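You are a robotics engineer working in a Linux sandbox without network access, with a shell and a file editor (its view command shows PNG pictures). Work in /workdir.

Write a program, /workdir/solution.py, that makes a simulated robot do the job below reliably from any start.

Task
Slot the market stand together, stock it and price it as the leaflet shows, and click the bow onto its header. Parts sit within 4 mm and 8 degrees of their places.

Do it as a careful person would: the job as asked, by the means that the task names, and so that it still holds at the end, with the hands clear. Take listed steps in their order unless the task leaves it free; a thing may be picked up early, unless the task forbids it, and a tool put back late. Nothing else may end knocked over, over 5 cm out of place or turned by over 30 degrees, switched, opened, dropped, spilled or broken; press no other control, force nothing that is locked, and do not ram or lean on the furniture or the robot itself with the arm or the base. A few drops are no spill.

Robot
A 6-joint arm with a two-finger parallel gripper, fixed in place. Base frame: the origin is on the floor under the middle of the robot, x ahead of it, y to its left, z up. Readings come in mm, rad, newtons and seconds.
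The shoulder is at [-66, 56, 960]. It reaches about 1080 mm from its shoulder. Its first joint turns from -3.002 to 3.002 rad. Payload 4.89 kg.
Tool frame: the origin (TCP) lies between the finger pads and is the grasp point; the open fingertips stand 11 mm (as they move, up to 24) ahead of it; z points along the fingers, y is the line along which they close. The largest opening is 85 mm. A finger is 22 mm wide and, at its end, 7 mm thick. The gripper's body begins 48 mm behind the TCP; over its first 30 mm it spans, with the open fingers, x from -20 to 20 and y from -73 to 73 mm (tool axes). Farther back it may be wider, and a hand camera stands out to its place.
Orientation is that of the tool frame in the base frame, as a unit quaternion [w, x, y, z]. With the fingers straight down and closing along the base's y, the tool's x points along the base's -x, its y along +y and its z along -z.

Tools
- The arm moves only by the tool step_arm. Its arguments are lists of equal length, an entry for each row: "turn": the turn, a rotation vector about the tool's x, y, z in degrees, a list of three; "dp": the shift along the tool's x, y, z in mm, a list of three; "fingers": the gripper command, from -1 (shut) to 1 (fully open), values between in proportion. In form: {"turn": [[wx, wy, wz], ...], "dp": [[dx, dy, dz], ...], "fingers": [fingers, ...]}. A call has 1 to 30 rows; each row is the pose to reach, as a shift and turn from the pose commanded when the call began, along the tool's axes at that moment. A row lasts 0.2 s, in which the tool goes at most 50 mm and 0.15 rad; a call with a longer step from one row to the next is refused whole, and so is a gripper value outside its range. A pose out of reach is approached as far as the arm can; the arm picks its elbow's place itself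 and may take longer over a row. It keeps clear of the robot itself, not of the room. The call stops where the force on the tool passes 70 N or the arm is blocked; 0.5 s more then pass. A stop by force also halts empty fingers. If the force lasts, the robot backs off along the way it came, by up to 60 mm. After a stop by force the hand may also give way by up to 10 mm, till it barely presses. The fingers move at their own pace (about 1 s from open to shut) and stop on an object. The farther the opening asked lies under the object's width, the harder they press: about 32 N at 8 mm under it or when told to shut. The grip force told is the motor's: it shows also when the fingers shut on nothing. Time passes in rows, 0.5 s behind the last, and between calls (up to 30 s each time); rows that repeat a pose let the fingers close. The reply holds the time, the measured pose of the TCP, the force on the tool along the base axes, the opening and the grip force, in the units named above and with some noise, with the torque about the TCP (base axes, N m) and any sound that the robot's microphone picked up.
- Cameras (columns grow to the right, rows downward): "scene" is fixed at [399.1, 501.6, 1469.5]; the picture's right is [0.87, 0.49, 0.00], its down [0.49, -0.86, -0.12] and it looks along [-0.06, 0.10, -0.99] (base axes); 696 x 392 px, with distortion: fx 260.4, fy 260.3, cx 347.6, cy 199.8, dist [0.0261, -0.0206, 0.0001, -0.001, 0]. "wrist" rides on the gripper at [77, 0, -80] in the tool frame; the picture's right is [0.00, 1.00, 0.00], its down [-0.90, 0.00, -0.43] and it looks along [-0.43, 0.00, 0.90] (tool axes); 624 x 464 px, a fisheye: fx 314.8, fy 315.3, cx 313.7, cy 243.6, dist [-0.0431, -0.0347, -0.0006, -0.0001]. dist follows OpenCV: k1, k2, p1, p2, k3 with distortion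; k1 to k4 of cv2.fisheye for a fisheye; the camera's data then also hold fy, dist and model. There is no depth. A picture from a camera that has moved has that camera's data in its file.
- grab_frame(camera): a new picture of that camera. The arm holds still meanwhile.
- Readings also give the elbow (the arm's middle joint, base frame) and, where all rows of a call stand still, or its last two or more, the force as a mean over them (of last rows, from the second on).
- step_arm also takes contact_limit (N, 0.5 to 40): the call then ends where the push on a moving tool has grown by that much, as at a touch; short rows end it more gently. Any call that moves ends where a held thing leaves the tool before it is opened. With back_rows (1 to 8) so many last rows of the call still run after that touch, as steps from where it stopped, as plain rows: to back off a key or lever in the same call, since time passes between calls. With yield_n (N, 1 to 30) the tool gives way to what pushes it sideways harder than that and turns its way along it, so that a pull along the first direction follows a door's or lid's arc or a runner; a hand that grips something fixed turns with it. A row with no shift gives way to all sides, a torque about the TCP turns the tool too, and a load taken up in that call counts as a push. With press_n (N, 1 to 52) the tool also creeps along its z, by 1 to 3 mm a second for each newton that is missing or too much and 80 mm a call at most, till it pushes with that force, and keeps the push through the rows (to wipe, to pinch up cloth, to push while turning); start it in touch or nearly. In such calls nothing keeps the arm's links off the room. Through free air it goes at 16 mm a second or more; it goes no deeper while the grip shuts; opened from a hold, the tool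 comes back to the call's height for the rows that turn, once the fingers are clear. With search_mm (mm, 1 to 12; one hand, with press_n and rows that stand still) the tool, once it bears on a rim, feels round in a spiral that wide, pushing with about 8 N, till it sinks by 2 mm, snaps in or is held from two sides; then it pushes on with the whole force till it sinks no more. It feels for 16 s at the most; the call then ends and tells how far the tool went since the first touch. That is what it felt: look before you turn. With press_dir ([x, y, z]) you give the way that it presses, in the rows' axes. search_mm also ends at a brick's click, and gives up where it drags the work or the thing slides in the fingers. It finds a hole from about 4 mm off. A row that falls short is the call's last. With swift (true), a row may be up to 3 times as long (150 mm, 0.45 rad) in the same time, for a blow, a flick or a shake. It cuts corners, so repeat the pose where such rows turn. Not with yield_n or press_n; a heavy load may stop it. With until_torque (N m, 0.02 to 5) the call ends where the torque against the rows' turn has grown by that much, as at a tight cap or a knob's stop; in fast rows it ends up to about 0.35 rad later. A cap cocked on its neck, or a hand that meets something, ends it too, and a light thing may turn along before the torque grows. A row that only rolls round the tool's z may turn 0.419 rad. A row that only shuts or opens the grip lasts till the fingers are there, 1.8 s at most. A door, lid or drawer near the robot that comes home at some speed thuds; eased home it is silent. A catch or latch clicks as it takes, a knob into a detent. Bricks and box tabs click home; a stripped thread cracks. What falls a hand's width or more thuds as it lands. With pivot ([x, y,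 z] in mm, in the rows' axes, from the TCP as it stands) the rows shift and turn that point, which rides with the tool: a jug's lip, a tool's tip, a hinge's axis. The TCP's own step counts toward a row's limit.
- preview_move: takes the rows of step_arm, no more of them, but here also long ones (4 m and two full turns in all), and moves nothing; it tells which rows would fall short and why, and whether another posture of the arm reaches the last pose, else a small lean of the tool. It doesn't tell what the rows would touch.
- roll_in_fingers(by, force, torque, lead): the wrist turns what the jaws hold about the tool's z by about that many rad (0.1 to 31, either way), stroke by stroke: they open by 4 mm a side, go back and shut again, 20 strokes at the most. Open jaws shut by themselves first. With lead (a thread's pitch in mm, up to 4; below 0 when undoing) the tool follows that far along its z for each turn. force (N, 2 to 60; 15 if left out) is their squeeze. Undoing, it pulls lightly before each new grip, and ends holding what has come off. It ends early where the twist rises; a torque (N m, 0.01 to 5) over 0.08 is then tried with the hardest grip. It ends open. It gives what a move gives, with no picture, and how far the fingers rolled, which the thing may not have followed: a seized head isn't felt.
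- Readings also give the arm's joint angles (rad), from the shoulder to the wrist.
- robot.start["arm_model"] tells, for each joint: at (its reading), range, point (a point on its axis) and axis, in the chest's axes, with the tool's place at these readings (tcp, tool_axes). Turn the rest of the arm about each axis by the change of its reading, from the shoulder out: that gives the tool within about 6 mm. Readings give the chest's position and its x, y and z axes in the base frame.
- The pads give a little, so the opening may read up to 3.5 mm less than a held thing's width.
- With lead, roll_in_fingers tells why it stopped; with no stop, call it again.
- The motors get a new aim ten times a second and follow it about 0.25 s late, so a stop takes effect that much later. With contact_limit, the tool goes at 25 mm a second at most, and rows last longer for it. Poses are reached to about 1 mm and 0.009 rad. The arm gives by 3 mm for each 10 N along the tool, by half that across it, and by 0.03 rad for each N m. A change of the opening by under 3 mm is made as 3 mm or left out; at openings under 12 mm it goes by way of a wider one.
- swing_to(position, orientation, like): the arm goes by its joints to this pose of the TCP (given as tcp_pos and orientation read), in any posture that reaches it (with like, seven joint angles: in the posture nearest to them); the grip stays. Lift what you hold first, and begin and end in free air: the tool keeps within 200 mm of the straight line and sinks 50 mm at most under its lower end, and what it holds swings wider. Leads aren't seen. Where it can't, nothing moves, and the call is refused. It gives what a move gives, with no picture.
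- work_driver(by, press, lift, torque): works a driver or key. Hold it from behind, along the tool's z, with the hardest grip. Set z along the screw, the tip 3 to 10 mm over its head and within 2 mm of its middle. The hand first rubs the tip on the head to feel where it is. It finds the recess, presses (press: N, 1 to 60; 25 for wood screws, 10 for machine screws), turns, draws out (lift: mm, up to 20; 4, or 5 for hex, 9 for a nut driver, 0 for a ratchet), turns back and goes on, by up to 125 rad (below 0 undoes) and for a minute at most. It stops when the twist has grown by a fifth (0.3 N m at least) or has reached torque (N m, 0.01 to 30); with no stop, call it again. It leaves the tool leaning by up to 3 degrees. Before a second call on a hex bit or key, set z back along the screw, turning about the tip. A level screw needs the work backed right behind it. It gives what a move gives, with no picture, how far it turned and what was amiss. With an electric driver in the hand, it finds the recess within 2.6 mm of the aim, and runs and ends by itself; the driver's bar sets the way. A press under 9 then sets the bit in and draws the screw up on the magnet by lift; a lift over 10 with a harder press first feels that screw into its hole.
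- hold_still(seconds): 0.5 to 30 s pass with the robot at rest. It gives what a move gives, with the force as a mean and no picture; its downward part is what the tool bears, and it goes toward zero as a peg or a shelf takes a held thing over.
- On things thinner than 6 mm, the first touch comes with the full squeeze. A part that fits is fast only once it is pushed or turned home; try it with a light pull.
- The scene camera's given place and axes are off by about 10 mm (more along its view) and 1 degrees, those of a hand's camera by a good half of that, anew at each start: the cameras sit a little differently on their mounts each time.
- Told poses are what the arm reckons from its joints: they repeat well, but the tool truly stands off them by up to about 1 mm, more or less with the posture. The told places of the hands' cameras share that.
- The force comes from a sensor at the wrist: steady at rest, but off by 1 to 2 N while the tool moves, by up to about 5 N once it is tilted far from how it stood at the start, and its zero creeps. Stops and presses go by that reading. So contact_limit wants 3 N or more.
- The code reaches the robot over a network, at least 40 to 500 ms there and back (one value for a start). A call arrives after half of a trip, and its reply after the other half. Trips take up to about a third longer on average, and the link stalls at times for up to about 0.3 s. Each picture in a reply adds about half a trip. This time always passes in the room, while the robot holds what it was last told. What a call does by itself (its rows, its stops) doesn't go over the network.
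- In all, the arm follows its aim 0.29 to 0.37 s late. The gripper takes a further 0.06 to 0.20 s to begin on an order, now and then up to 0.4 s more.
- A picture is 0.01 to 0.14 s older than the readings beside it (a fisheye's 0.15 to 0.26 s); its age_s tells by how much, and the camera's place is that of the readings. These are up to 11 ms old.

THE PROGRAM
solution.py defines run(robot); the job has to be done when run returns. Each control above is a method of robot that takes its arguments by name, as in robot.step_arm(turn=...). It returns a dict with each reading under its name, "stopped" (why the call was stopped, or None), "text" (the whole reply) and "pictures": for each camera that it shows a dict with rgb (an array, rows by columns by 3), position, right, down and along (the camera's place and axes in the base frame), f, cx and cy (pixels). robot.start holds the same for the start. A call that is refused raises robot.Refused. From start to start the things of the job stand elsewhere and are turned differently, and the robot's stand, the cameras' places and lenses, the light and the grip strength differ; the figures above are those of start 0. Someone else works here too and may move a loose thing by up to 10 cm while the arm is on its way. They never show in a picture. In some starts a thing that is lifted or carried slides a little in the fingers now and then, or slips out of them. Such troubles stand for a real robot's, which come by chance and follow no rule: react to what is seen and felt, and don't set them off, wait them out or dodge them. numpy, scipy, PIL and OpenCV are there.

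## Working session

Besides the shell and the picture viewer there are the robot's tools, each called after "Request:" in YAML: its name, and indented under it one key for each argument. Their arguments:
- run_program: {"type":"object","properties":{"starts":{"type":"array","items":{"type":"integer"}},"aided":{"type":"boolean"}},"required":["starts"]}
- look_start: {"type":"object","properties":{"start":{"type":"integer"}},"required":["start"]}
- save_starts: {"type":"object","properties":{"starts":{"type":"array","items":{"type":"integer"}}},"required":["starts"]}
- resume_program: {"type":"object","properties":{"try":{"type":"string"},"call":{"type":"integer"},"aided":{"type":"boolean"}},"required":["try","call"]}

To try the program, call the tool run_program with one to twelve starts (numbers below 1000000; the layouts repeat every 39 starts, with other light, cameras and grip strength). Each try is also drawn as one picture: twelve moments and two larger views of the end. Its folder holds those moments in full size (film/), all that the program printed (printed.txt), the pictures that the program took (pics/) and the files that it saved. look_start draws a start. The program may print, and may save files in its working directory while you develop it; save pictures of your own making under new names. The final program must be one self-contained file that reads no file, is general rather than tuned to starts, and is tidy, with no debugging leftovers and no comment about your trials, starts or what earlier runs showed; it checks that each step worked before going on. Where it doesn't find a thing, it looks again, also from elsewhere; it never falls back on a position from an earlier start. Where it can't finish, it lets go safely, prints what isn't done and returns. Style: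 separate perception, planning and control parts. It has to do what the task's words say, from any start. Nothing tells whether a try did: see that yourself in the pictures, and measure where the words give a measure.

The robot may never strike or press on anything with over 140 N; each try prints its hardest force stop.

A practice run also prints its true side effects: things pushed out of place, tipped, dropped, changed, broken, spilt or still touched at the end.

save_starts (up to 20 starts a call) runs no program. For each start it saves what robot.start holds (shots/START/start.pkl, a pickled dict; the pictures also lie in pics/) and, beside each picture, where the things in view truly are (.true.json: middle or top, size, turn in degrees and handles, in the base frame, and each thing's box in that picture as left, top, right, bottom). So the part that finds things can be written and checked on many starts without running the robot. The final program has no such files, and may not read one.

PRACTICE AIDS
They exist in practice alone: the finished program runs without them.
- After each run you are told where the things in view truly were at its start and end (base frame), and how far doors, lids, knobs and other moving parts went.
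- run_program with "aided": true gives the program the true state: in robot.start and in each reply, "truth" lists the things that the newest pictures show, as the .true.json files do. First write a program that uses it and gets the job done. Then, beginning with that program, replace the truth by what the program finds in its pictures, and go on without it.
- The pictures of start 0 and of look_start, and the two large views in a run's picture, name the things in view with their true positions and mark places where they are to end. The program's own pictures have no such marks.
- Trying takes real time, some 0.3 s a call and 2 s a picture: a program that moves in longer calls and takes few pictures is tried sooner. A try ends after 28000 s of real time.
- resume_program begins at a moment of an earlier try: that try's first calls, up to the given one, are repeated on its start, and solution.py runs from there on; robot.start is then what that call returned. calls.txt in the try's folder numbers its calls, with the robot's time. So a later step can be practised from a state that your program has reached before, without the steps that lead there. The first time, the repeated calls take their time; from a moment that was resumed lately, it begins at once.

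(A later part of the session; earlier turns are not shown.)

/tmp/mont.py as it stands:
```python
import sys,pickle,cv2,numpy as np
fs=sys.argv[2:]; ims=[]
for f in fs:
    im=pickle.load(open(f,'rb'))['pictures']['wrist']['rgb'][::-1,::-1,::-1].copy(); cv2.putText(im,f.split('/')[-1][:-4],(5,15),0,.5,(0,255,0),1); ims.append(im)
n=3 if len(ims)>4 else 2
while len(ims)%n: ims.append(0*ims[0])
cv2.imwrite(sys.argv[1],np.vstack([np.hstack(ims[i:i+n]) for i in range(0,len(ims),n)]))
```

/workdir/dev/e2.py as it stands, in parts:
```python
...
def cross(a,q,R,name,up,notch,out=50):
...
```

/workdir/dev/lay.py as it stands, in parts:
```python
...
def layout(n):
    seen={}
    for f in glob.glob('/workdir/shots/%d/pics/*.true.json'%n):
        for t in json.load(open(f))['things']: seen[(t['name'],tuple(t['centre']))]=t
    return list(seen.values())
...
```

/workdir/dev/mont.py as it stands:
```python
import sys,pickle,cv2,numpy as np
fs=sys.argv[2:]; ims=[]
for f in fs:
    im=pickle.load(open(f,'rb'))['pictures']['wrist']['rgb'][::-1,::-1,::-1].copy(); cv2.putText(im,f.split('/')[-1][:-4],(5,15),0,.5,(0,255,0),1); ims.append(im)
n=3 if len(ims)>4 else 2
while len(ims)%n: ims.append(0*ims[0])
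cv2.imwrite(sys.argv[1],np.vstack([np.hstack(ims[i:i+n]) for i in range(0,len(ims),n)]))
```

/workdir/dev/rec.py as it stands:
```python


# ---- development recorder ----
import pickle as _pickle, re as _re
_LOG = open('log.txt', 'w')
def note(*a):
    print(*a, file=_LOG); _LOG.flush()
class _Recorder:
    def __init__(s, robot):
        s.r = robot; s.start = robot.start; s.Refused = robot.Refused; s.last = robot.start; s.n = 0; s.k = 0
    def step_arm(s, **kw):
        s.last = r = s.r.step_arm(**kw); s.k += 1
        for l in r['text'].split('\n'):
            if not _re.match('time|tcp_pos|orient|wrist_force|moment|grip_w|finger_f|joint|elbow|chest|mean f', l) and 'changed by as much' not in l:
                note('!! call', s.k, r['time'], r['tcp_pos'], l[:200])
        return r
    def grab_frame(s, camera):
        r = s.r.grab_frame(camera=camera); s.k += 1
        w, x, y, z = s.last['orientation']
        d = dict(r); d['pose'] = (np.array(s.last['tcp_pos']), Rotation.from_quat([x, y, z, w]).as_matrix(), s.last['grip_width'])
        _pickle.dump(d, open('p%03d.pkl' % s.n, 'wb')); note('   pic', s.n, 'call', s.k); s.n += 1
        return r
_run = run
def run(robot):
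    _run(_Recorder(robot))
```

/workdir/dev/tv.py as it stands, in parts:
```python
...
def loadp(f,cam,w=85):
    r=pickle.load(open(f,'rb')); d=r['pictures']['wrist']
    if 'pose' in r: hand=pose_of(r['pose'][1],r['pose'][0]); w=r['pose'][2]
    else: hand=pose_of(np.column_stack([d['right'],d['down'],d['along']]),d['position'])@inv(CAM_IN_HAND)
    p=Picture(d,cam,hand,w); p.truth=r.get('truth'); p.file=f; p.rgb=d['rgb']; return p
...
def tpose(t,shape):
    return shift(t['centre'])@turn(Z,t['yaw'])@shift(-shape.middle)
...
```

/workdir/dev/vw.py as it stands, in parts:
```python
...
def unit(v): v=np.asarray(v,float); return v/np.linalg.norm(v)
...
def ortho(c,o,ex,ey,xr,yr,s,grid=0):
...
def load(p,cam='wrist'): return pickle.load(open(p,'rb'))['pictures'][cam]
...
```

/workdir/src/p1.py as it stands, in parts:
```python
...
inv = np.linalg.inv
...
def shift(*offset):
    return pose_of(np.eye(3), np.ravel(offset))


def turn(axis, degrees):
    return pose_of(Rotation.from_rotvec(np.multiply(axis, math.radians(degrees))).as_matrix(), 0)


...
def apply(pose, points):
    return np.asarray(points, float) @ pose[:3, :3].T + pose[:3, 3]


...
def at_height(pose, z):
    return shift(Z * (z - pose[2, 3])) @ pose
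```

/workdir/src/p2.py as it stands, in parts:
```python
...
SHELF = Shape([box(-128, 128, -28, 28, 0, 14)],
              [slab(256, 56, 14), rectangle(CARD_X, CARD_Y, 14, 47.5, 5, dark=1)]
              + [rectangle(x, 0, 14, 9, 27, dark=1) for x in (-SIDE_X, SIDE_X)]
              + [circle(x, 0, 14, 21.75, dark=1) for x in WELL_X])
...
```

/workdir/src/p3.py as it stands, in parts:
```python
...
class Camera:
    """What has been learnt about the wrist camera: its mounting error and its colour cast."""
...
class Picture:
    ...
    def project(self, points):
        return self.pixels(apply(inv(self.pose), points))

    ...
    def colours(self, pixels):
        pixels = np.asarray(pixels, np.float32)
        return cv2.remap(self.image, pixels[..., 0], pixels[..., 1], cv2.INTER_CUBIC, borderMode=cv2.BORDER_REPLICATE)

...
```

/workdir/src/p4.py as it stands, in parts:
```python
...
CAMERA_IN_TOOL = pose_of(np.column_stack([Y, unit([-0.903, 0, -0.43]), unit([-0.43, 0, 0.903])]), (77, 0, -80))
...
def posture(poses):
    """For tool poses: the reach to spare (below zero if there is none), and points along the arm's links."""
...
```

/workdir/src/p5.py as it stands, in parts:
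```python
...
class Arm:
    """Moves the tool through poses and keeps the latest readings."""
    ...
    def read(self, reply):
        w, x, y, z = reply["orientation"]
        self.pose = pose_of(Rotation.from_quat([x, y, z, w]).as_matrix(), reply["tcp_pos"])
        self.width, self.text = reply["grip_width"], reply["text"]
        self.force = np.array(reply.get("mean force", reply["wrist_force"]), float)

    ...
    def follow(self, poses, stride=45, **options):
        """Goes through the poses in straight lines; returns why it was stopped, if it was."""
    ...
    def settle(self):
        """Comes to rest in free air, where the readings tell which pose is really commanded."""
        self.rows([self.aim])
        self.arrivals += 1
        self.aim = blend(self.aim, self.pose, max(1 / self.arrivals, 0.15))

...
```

View /workdir/view/m.png

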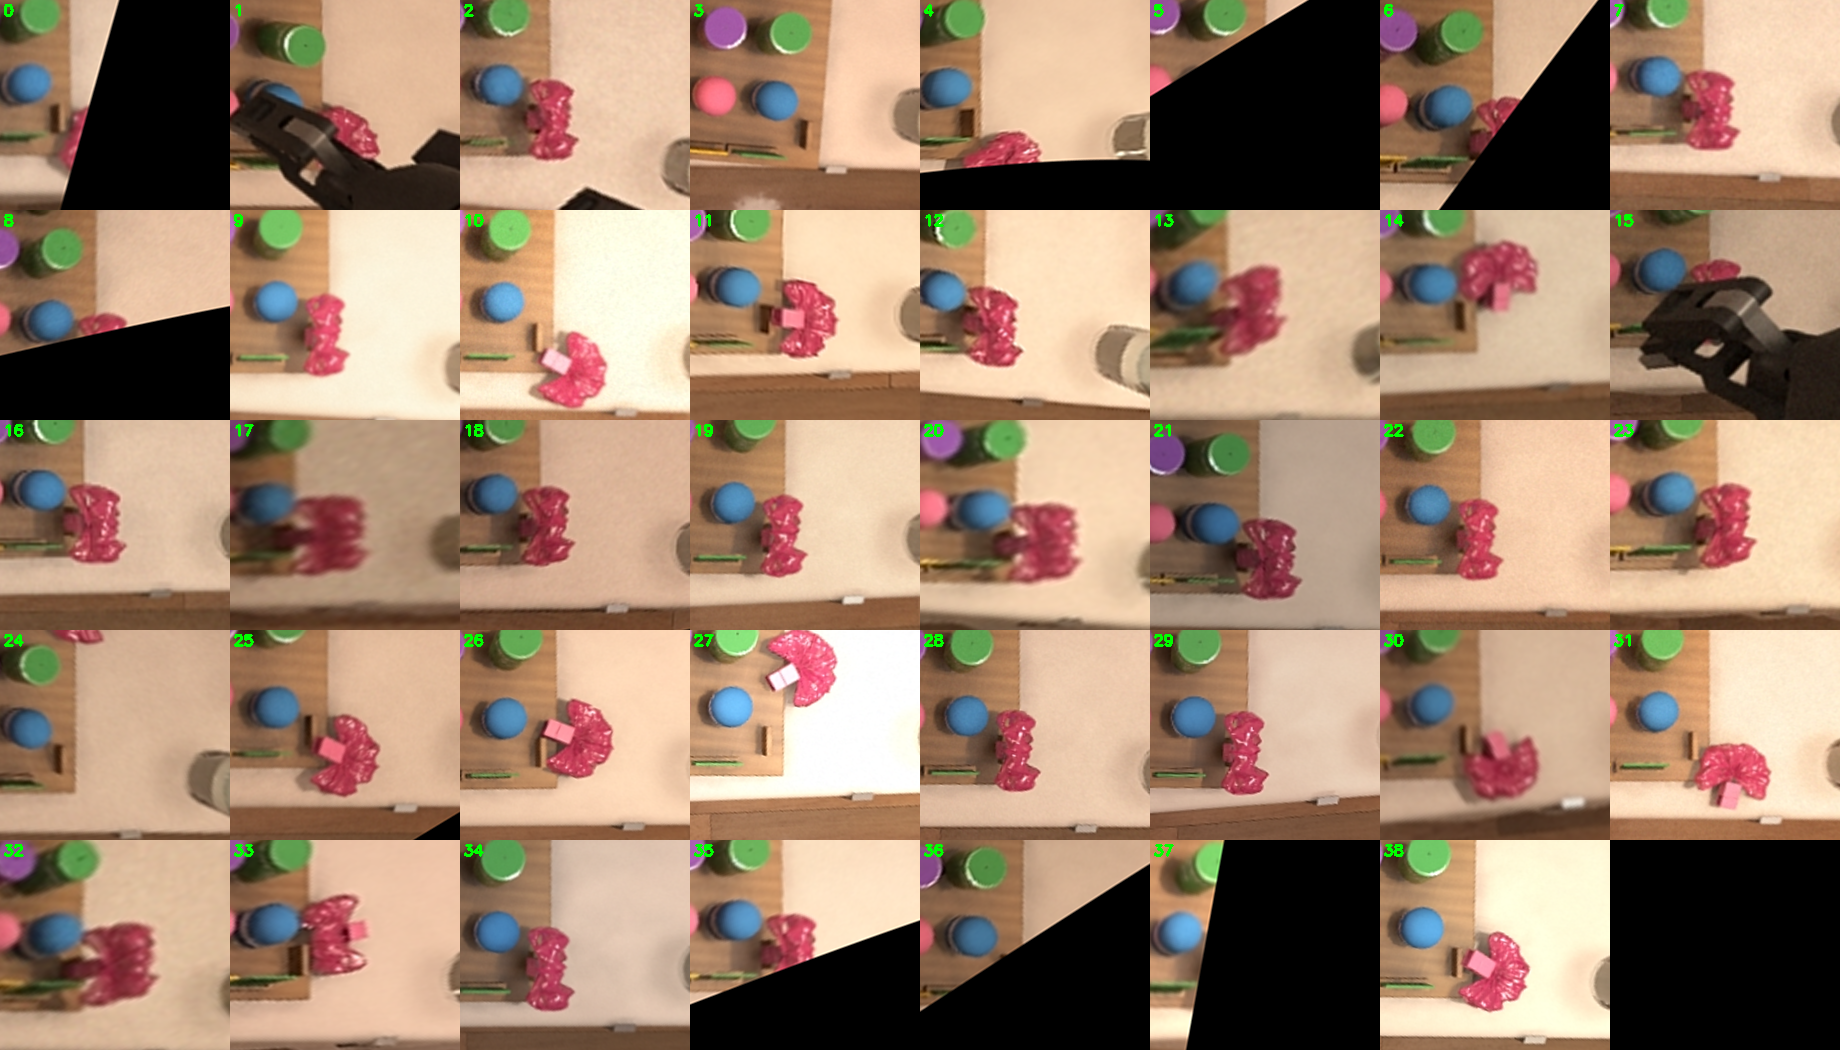

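```bash
cd /workdir; cat > /tmp/t.py <<'E'
exec(open('dev/tv.py').read()); sys.path.insert(0,'dev'); from lay import layout
import vw
seen=set()
for f in sorted(glob.glob('runs/*/*.pkl')):
    r=pickle.load(open(f,'rb')); tr=r.get('truth') or []
    tr=tr if isinstance(tr,list) else tr['things']
    for t in tr:
        if 'bow' in t['name'] and (f.split('/')[1],tuple(t['centre'])) not in seen and ('023' in f or '016' in f): seen.add((f.split('/')[1],tuple(t['centre']))); print(f,t)
ims=[]
for n,(x,y) in {10:(150,-290),26:(155,-240),27:(150,-170),31:(165,-280),38:(160,-260),22:(124,-251)}.items():
  h=[t for t in layout(n) if 'header' in t['name']][0]; T=shift(h['centre'][0],h['centre'][1],780)@turn(Z,h['yaw'])
  for k in (2,3,4):
    c=pickle.load(open('runs/023_start%d/p00%d.pkl'%(n,k),'rb'))['pictures']['wrist']
    P=apply(T,[x,y,0]); a=unit(P-c['position']); ex=unit(T[:3,0]-a*(a@T[:3,0])); ey=np.cross(ex,a)
    im=vw.ortho(c,P,ex,ey,(-60,60),(-60,60),2.5); cv2.putText(im,'%d'%n,(3,15),0,.5,(0,255,0),2); ims.append(im)
cv2.imwrite('view/m.png',np.vstack([np.hstack(ims[i:i+6]) for i in range(0,18,6)]))
E
python /tmp/t.py | cut -c1-330
```

```text
(no output)
```

View /workdir/view/m.png

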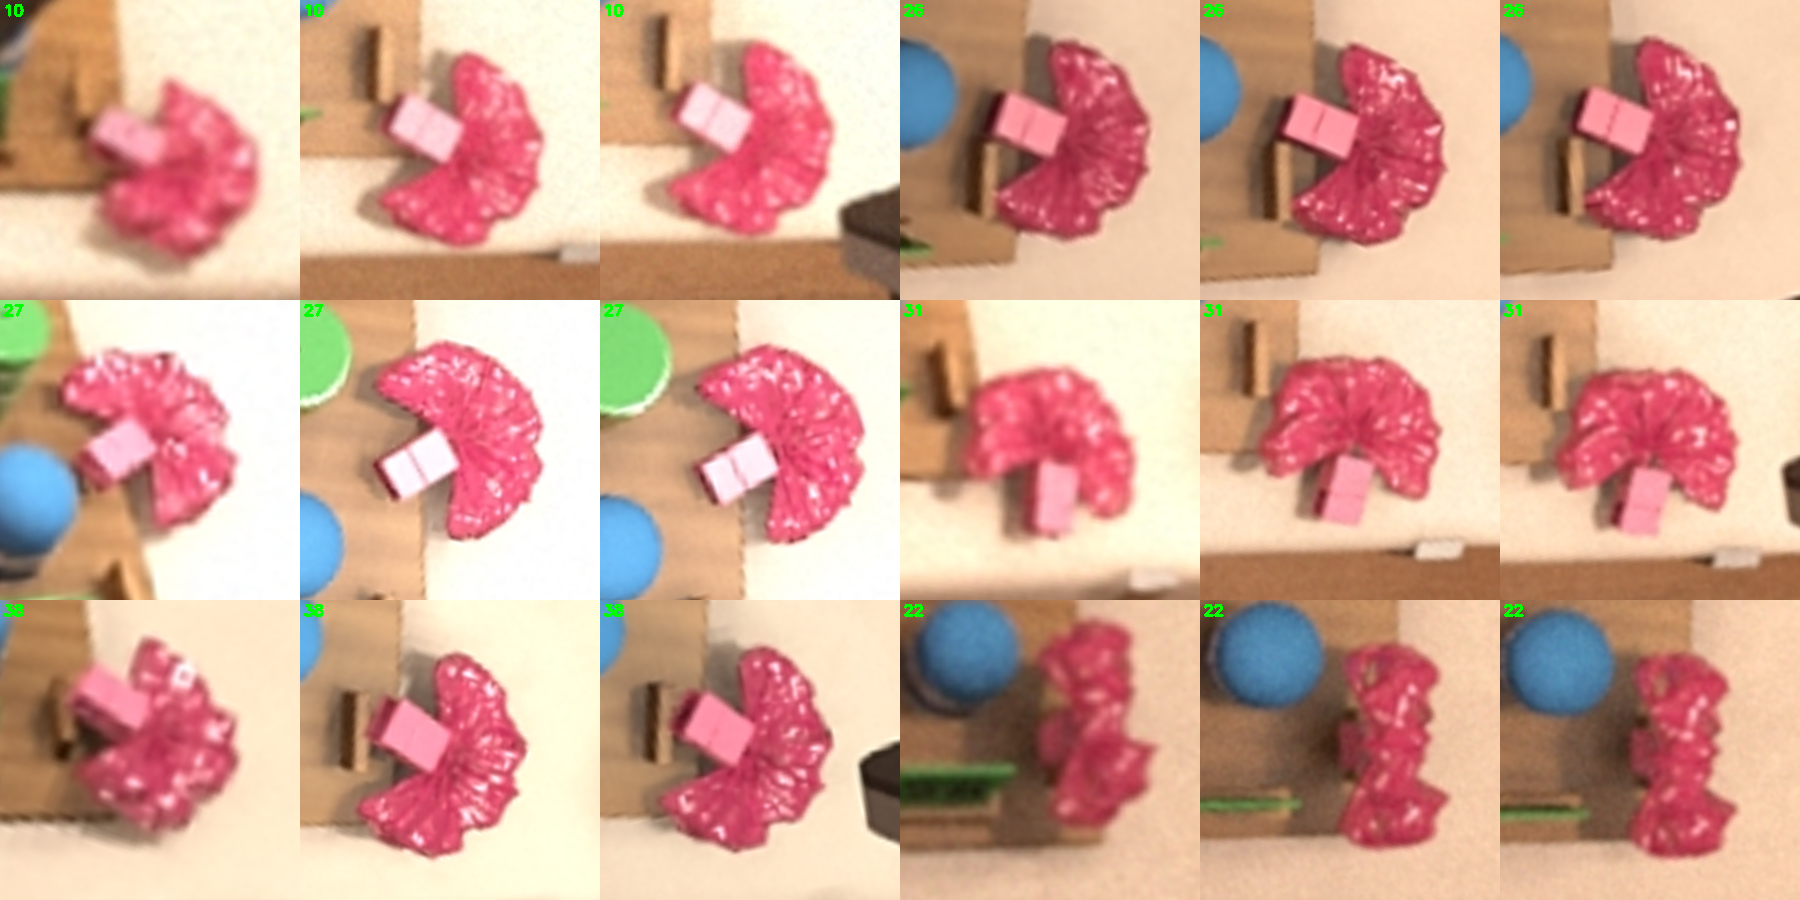

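```bash
cd /workdir; python dev/mont.py view/m.png runs/016_start16/bow_{pre,held,above,in}.pkl runs/019_start16/{v0,v1,v2,v3}.pkl runs/016_start16/end.pkl
```

```text
(no output)
```

View /workdir/view/m.png

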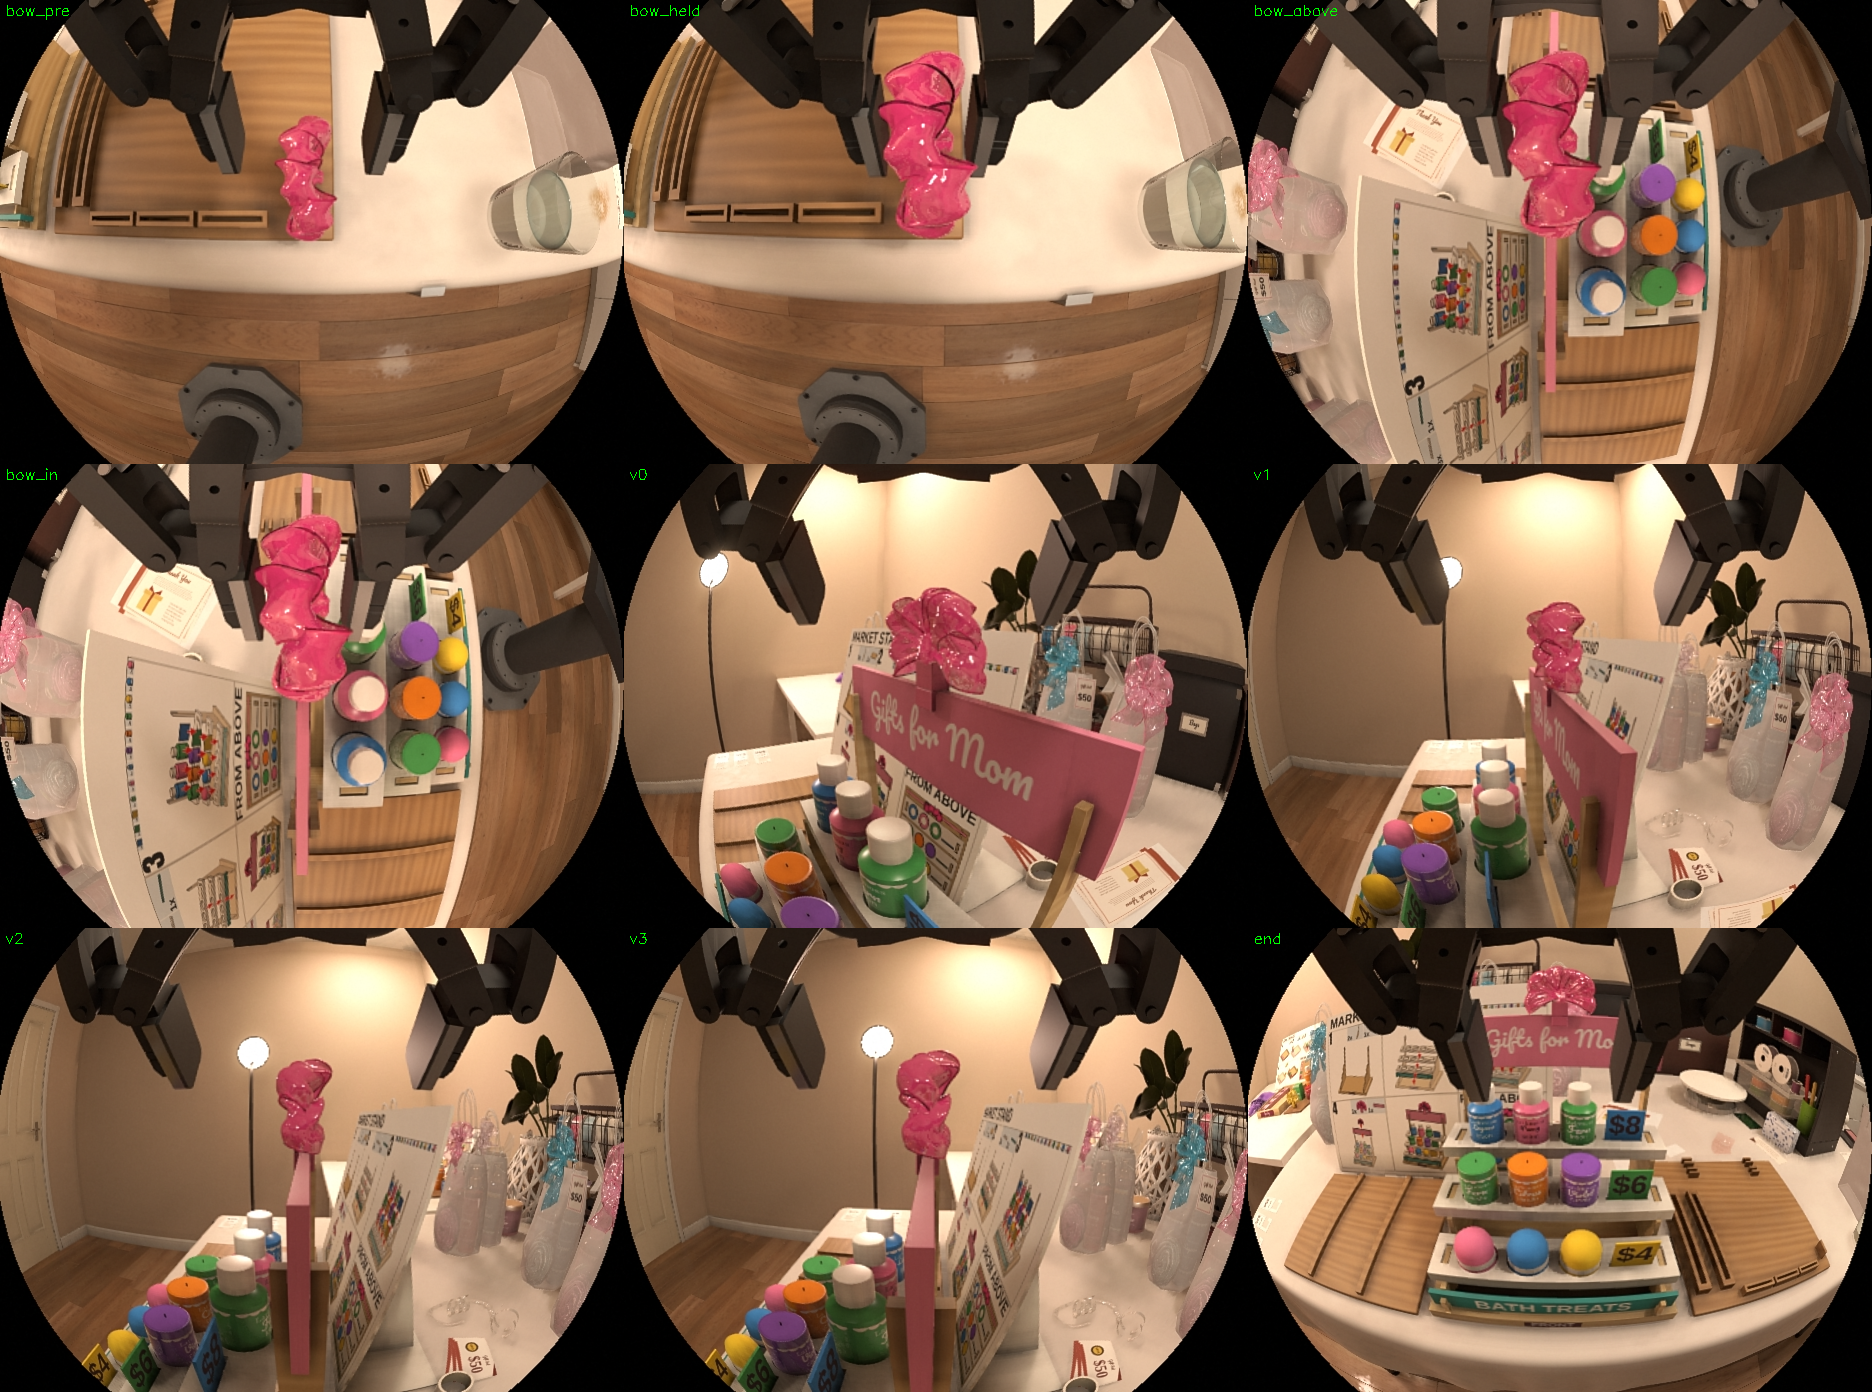

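```bash
cd /workdir; grep -n grab runs/016_start16/calls.txt | tail -7; cat > dev/e5.py <<'E'
def run(robot):
    arm = Arm(robot); arm.opening = 85
    H = shift(733,564,0) @ turn(Z,-45); c = apply(H,[124,-251,808])
    def look(T):
        st = arm.follow([T],contact_limit=None) if 0 else arm.follow([T]); arm.settle(); robot.grab_frame(camera='wrist')
        if st: print('stop', st)
    def v(az,sl,span=175,roll=0):
        cam = shift(c) @ turn(Z,az-45) @ turn(X,sl) @ turn(Z,180+roll) @ shift(0,0,span) @ turn(X,172)
        return cam @ inv(CAMERA_IN_TOOL)
    arm.follow([at_height(arm.aim,960)])
    for a in VIEWS: look(v(*a))
VIEWS=[(0,0),(0,20),(0,40),(0,60),(0,78),(-20,72),(-25,50),(-45,62),(-65,62),(-85,62),(-85,45),(-55,35),(-90,22),(-90,0),(-90,-20,200),(-45,-15,200),(0,-20,200),(0,0),(45,20,190),(40,40,200),(25,62,200),(30,75,200),(0,40),(0,0,260)]
E
cat src/p1.py src/p2.py src/p3.py src/p4.py src/p5.py dev/e5.py dev/rec.py > solution.py
cat > /tmp/t.py <<'E'
exec(open('dev/tv.py').read()); exec(open('dev/e5.py').read()); sys.path.insert(0,'dev'); from lay import layout
import vw
H = shift(733,564,0) @ turn(Z,-45); c = apply(H,[124,-251,808])
def v(az,sl,span=175,roll=0): return shift(c) @ turn(Z,az-45) @ turn(X,sl) @ turn(Z,180+roll) @ shift(0,0,span) @ turn(X,172)@ inv(CAMERA_IN_TOOL)
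for a in VIEWS:
    T=v(*a); s,p=posture(T); q=apply(inv(H),p); print(a,(inv(H)@T)[:3,3].round(),s.round(),q[12].round(),q[18].round(),q[24].round(),apply(inv(H)@T,[100,0,-78]).round())
ims=[]
for n in (31,22,9,28,10,19,26,27,34,38,29):
    h=[t for t in layout(n) if 'header' in t['name']][0]; T=shift(h['centre'][0],h['centre'][1],760)@turn(Z,h['yaw'])@shift(0,-139,0)
    c_=pickle.load(open('runs/023_start%d/p003.pkl'%n,'rb'))['pictures']['wrist']
    im=vw.ortho(c_,T[:3,3],T[:3,0],T[:3,1],(100,450),(-200,300),1.0,50); ims.append(im)
ims.append(0*im)
cv2.imwrite('view/m.png',np.vstack([np.hstack(ims[i:i+6]) for i in range(0,12,6)]))
E
python /tmp/t.py
```

```text
378:378 474.0 s grab_frame
382:382 479.8 s grab_frame
387:387 487.0 s grab_frame
392:392 492.5 s grab_frame
396:396 499.0 s grab_frame
400:400 504.9 s grab_frame
407:407 515.2 s grab_frame
(0, 0) [ 124. -202.  884.] 128.0 [ 124. -129. 1115.] [  83. -216. 1142.] [ 214. -277. 1142.] [ 124. -274.  988.]
(0, 20) [ 124. -230.  896.] 239.0 [ 124. -241. 1138.] [  75. -328. 1134.] [ 201. -399. 1134.] [ 124. -334.  969.]
(0, 40) [ 124. -262.  898.] 165.0 [ 124. -354. 1121.] [  70. -432. 1089.] [ 188. -515. 1089.] [ 124. -384.  931.]
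(0, 60) [ 124. -292.  889.] 66.0 [ 124. -455. 1067.] [  68. -517. 1011.] [ 175. -614. 1011.] [ 124. -418.  878.]
(0, 78) [ 124. -315.  872.] 18.0 [ 124. -525.  991.] [  74. -568.  916.] [ 168. -677.  916.] [ 124. -432.  823.]
(-20, 72) [ 105. -304.  878.] 20.0 [  37. -489. 1019.] [   2. -538.  938.] [ 119. -622.  938.] [  63. -418.  842.]
(-25, 50) [ 113. -275.  894.] 107.0 [  58. -393. 1099.] [  14. -465. 1045.] [ 137. -539. 1045.] [  60. -389.  906.]
(-45, 62) [  93. -282.  887.] 84.0 [ -27. -402. 1060.] [ -55. -470.  992.] [  78. -525.  992.] [   4. -371.  873.]
(-65, 62) [  85. -269.  887.] 135.0 [ -69. -341. 1060.] [ -92. -422. 1006.] [  47. -461. 1006.] [ -30. -323.  873.]
(-85, 62) [  81. -255.  887.] 91.0 [ -89. -270. 1060.] [-108. -364. 1032.] [  33. -393. 1032.] [ -45. -266.  873.]
(-85, 45) [ 106. -253.  896.] 191.0 [  -6. -262. 1111.] [ -38. -355. 1090.] [  98. -402. 1090.] [ -19. -263.  919.]
(-55, 35) [ 122. -253.  898.] 205.0 [  62. -294. 1129.] [  19. -381. 1102.] [ 148. -445. 1102.] [  24. -321.  943.]
(-90, 22) [ 142. -251.  897.] 209.0 [ 122. -251. 1138.] [  73. -338. 1134.] [ 198. -409. 1134.] [  36. -251.  966.]
(-90, 0) [ 173. -251.  884.] 201.0 [ 246. -251. 1115.] [ 185. -328. 1134.] [ 298. -417. 1134.] [ 101. -251.  988.]
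(-90, -20, 200) [ 205. -251.  886.] 139.0 [ 352. -251. 1078.] [ 290. -314. 1125.] [ 392. -415. 1125.] [ 173. -251. 1008.]
(-45, -15, 200) [ 176. -199.  892.] 47.0 [ 268. -107. 1097.] [ 221. -178. 1150.] [ 342. -257. 1150.] [ 146. -229. 1012.]
(0, -20, 200) [ 124. -170.  886.] 14.0 [ 124.  -23. 1078.] [  93.  -98. 1136.] [ 227. -153. 1136.] [ 124. -202. 1008.]
(0, 0) [ 124. -202.  884.] 128.0 [ 124. -129. 1115.] [  83. -216. 1142.] [ 214. -277. 1142.] [ 124. -274.  988.]
(45, 20, 190) [ 113. -240.  910.] 182.0 [ 121. -248. 1152.] [  72. -335. 1151.] [ 197. -405. 1151.] [ 186. -313.  984.]
(40, 40, 200) [ 141. -272.  917.] 171.0 [ 201. -343. 1140.] [ 136. -418. 1134.] [ 246. -512. 1134.] [ 220. -365.  951.]
(25, 62, 200) [ 152. -310.  899.] 87.0 [ 223. -464. 1071.] [ 147. -525. 1049.] [ 237. -638. 1049.] [ 205. -425.  884.]
(30, 75, 200) [ 166. -324.  882.] 23.0 [ 268. -501. 1012.] [ 184. -554. 1006.] [ 260. -676. 1006.] [ 226. -428.  839.]
(0, 40) [ 124. -262.  898.] 165.0 [ 124. -354. 1121.] [  70. -432. 1089.] [ 188. -515. 1089.] [ 124. -384.  931.]
(0, 0, 260) [ 124. -202.  969.] 101.0 [ 124. -129. 1200.] [  83. -216. 1227.] [ 214. -277. 1227.] [ 124. -274. 1073.]
```

View /workdir/view/m.png

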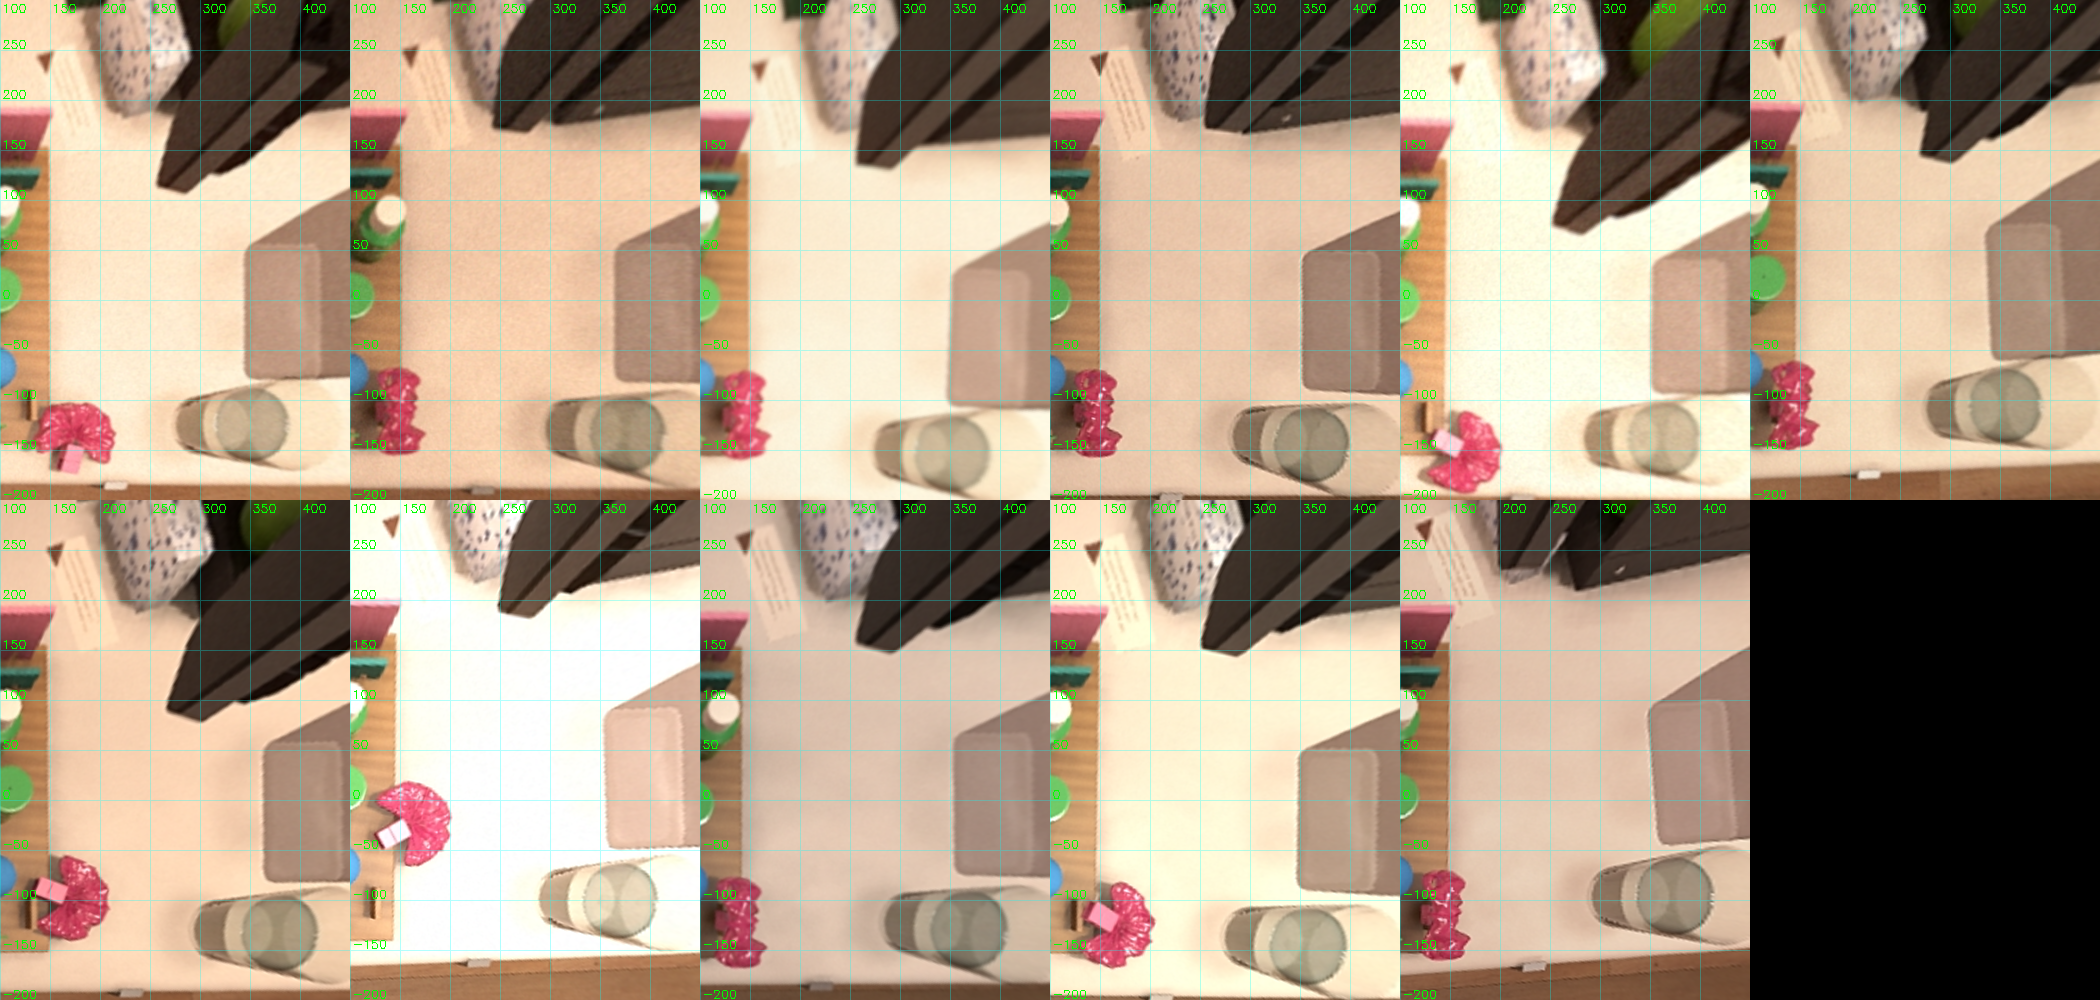

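Request:
resume_program:
  try: "runs/016_start16"
  call: 387

```text
start 16: the program ran to its end; ended at 546 s after 73 calls; force stops 0; side effects: none; picture: runs/024_start16/film.png
truly, at the start (base frame, mm): plywood stand base middle [398.0, 661.0, 769.0], turned -45.0 degrees; stepped side middle [522.0, 534.0, 884.0], turned -45.0 degrees; stepped side middle [548.0, 508.0, 884.0], turned -45.0 degrees; pink header board middle [733.0, 564.0, 799.0], turned -45.0 degrees; teal name strip middle [713.0, 543.0, 781.0], turned -45.0 degrees; white stand shelf middle [133.0, 808.0, 783.0], turned -44.0 degrees; pink bath fizzer middle [597.0, 396.0, 790.0], turned -45.0 degrees; blue bath fizzer middle [641.0, 352.0, 790.0], turned -45.0 degrees; yellow bath fizzer middle [553.0, 440.0, 790.0], turned -45.0 degrees; yellow price card middle [550.0, 364.0, 792.0], turned -45.0 degrees; white stand shelf middle [192.0, 869.0, 783.0], turned -44.0 degrees; green votive candle middle [687.0, 399.0, 793.0], turned -45.0 degrees; orange votive candle middle [600.0, 486.0, 793.0], turned -45.0 degrees; purple votive candle middle [643.0, 443.0, 793.0], turned -45.0 degrees; green price card middle [591.0, 323.0, 792.0], turned -45.0 degrees; white stand shelf middle [251.0, 930.0, 783.0], turned -44.0 degrees
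truly, at the end (base frame, mm): plywood stand base middle [398.0, 661.0, 769.0], turned -45.0 degrees; stepped side middle [318.0, 740.0, 883.0], turned -45.0 degrees; stepped side middle [477.0, 581.0, 883.0], turned -45.0 degrees; pink header board middle [471.0, 734.0, 992.0], turned -45.0 degrees; teal name strip middle [324.0, 587.0, 794.0], turned -45.0 degrees; white stand shelf middle [440.0, 703.0, 885.0], turned -45.0 degrees; pink bath fizzer middle [297.0, 671.0, 835.0], turned -45.0 degrees; blue bath fizzer middle [335.0, 633.0, 835.0], turned -45.0 degrees; yellow bath fizzer middle [371.0, 596.0, 835.0], turned -45.0 degrees; yellow price card middle [402.0, 554.0, 836.0], turned -45.0 degrees; white stand shelf middle [396.0, 660.0, 850.0], turned -45.0 degrees; green votive candle middle [340.0, 715.0, 872.0], turned -45.0 degrees; orange votive candle middle [377.0, 678.0, 872.0], turned -45.0 degrees; purple votive candle middle [415.0, 640.0, 872.0], turned -45.0 degrees; green price card middle [445.0, 598.0, 871.0], turned -45.0 degrees; white stand shelf middle [353.0, 616.0, 815.0], turned -45.0 degrees
```

```bash
cd /workdir; cat > /tmp/t.py <<'E'
exec(open('dev/tv.py').read()); sys.path.insert(0,'dev'); from lay import layout
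import matplotlib; matplotlib.use('Agg')
E
python /tmp/t.py 2>&1 | tail -1
cat > /tmp/t.py <<'E'
exec(open('dev/tv.py').read()); sys.path.insert(0,'dev'); from lay import layout
def hs(c):
    c=np.asarray(c,float); a=c[...,0]-(c[...,1]+c[...,2])/2; b=(c[...,1]-c[...,2])*3**.5/2
    return np.degrees(np.arctan2(b,a)), 1-c.min(-1)/np.maximum(c.max(-1),1), c.max(-1)
names={}
for n in (31,22,9,28,10,19,26,27,34,38,29):
    L=layout(n); h=[t for t in L if 'header' in t['name']][0]; T=shift(h['centre'][0],h['centre'][1],760)@turn(Z,h['yaw'])@shift(0,-139,0)
    b=[t for t in L if 'base' in t['name']][0]; B=shift(b['centre'][0],b['centre'][1],760)@turn(Z,b['yaw'])
    cam=Camera(); P=[loadp('runs/023_start%d/p%03d.pkl'%(n,k),cam) for k in range(11)]
    sh=[t for t in L if 'shelf' in t['name']][0]; S=tpose(sh,SHELF)
    def col(p,pts): return np.median(p.colours(p.project(np.array(pts))[None])[0],0)
    w=col(P[9],apply(S,[[x,y,14] for x in (-100,-52,0,52,100) for y in(-22,22)])); W=w/w.mean()
    print(n,'white',w.round(),end=' | ')
    d={}
    for nm,(x,y,z) in dict(fy=(-40,-76,46),fp=(22,-76,46),fb=(84,-76,46),co=(-40,-10,58),cp=(22,-10,58),cg=(84,-10,58),lb=(-40,36,45),lp=(22,36,45),lg=(84,36,45),tray=(-10,-110,8),table=(230,50,0)).items():
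        d[nm]=col(P[3],apply(T,[[x+i,y+j,z] for i in(-6,0,6) for j in ((-5,5) if nm[0]!='l' else (0,))]))
    for nm,(x,y,z) in dict(head=(80,136,64),strip=(100,107,30),kb=(-60,-133,45),ky=(-3,-133,45),kg=(54,-133,45)).items():
        d[nm]=col(P[2],apply(T,[[x+i,y,z] for i in(-2,0,2)]))
    d['base']=col(P[6],apply(B,[[x,y,18] for x in(-50,0,50) for y in(-50,0,50)]))
    for k,v in d.items(): names.setdefault(k,[]).append(hs(v/W))
print()
for k,v in names.items(): v=np.array(v); print('%6s'%k,v[:,0].round().astype(int),(v[:,1]*100).round().astype(int),v[:,2].round().astype(int))
E
python /tmp/t.py; python dev/mont.py view/m.png runs/024_start16/p0{00,02,04,07,09,12,14,18,21}.pkl
```

```text
ModuleNotFoundError: No module named 'matplotlib'
31 white [229. 195. 162.] | 22 white [232. 194. 164.] | 9 white [255. 254. 224.] | 28 white [207. 175. 149.] | 10 white [250. 234. 206.] | 19 white [251. 220. 185.] | 26 white [235. 201. 171.] | 27 white [233. 229. 213.] | 34 white [171. 140. 117.] | 38 white [239. 213. 182.] | 29 white [217. 191. 169.] | 
    fy [51 52 46 52 53 51 51 55 55 61 52] [71 74 64 75 56 75 75 48 69 65 67] [211 210 237 207 234 205 212 243 173 227 199]
    fp [-39 -27 -22 -29 -31 -31 -27 -25 -43 -42 -29] [33 43 40 44 32 41 43 36 41 34 41] [217 212 239 206 234 214 217 246 177 225 202]
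    fb [-148 -150 -148 -149 -149 -148 -150 -150 -147 -149 -149] [67 67 59 69 59 68 67 58 73 68 67] [247 212 225 209 249 217 218 256 214 261 203]
    co [31 29 25 29 30 30 30 28 31 33 29] [66 84 72 83 59 77 83 69 79 79 81] [216 193 237 182 233 213 211 241 171 225 195]
    cp [ -93  -92  -77  -94  -82  -93  -93  -80 -103  -95  -91] [53 54 52 55 50 55 54 50 58 54 55] [224 186 210 188 229 197 195 236 198 228 181]
    cg [129 128 118 130 120 123 128 119 139 131 127] [48 50 42 51 42 42 50 41 55 50 48] [195 167 190 164 209 139 171 224 161 200 161]
    lb [  11   13 -145  -73 -149 -133 -143   24 -138 -135  -78] [26  8 54 11 61 14 45 31 47 18 16] [ 74  65 159  61 208  69  96  76  94  92  63]
    lp [  6   4 -17  -2 -22  -4 -13   5 -22  -5  -4] [57 49 48 42 43 47 45 53 34 42 49] [ 91  82 209  95 233  85 126 126 116 112  90]
    lg [ 69  37 113  76 120  76  87  40  83  80  73] [31 42 43 36 43 30 34 44 37 31 29] [ 83  61 147  72 178  63  84 139  59 107  80]
  tray [28 28 22 29 25 26 27 24 31 28 25] [36 39 48 37 44 35 36 43 23 33 41] [142 117 161 107 168 119 120 165  98 138 109]
 table [-156   24   -1 -118 -165 -122   23 -130 -147 -172   -9] [11  3  6  1  7  1  2  8 13  8  1] [242 204 242 200 251 214 213 268 211 244 202]
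  head [-35 -16 -13 -19  16 -29 -18  19 -30 -20 -18] [26 50 24 45 36 32 41 32 40 42 46] [203 125 242 123  38 200 147  78  97 135 117]
 strip [-169  175  -10  177   15 -180  176   23  169   26  165] [31 56 15 55 32 40 42 50 49  5 43] [200  51 150  74  53 134  91  39  36 160  45]
    kb [-142 -143 -133 -145 -145 -139 -142 -142 -140 -138 -136] [50 50 31 33 44 20 33 35 53 47 44] [111  73 158  78 129 101  52  87  55  72  50]
    ky [44 45 41 49 43 43 44 38 47 45 38] [78 81 61 64 70 57 85 78 69 67 81] [135  91 200 122 181 130  94 144  70  95  66]
    kg [102 106  68  94  83  84  93  87 113 115  99] [44 49 34 37 41 33 48 49 37 33 47] [ 68  60 138  87 128 101  69  83  41  59  42]
  base [42 39 34 42 38 39 41 36 49 40 38] [29 34 35 32 33 33 35 36 23 32 34] [216 188 244 186 220 205 187 242 189 209 198]
```

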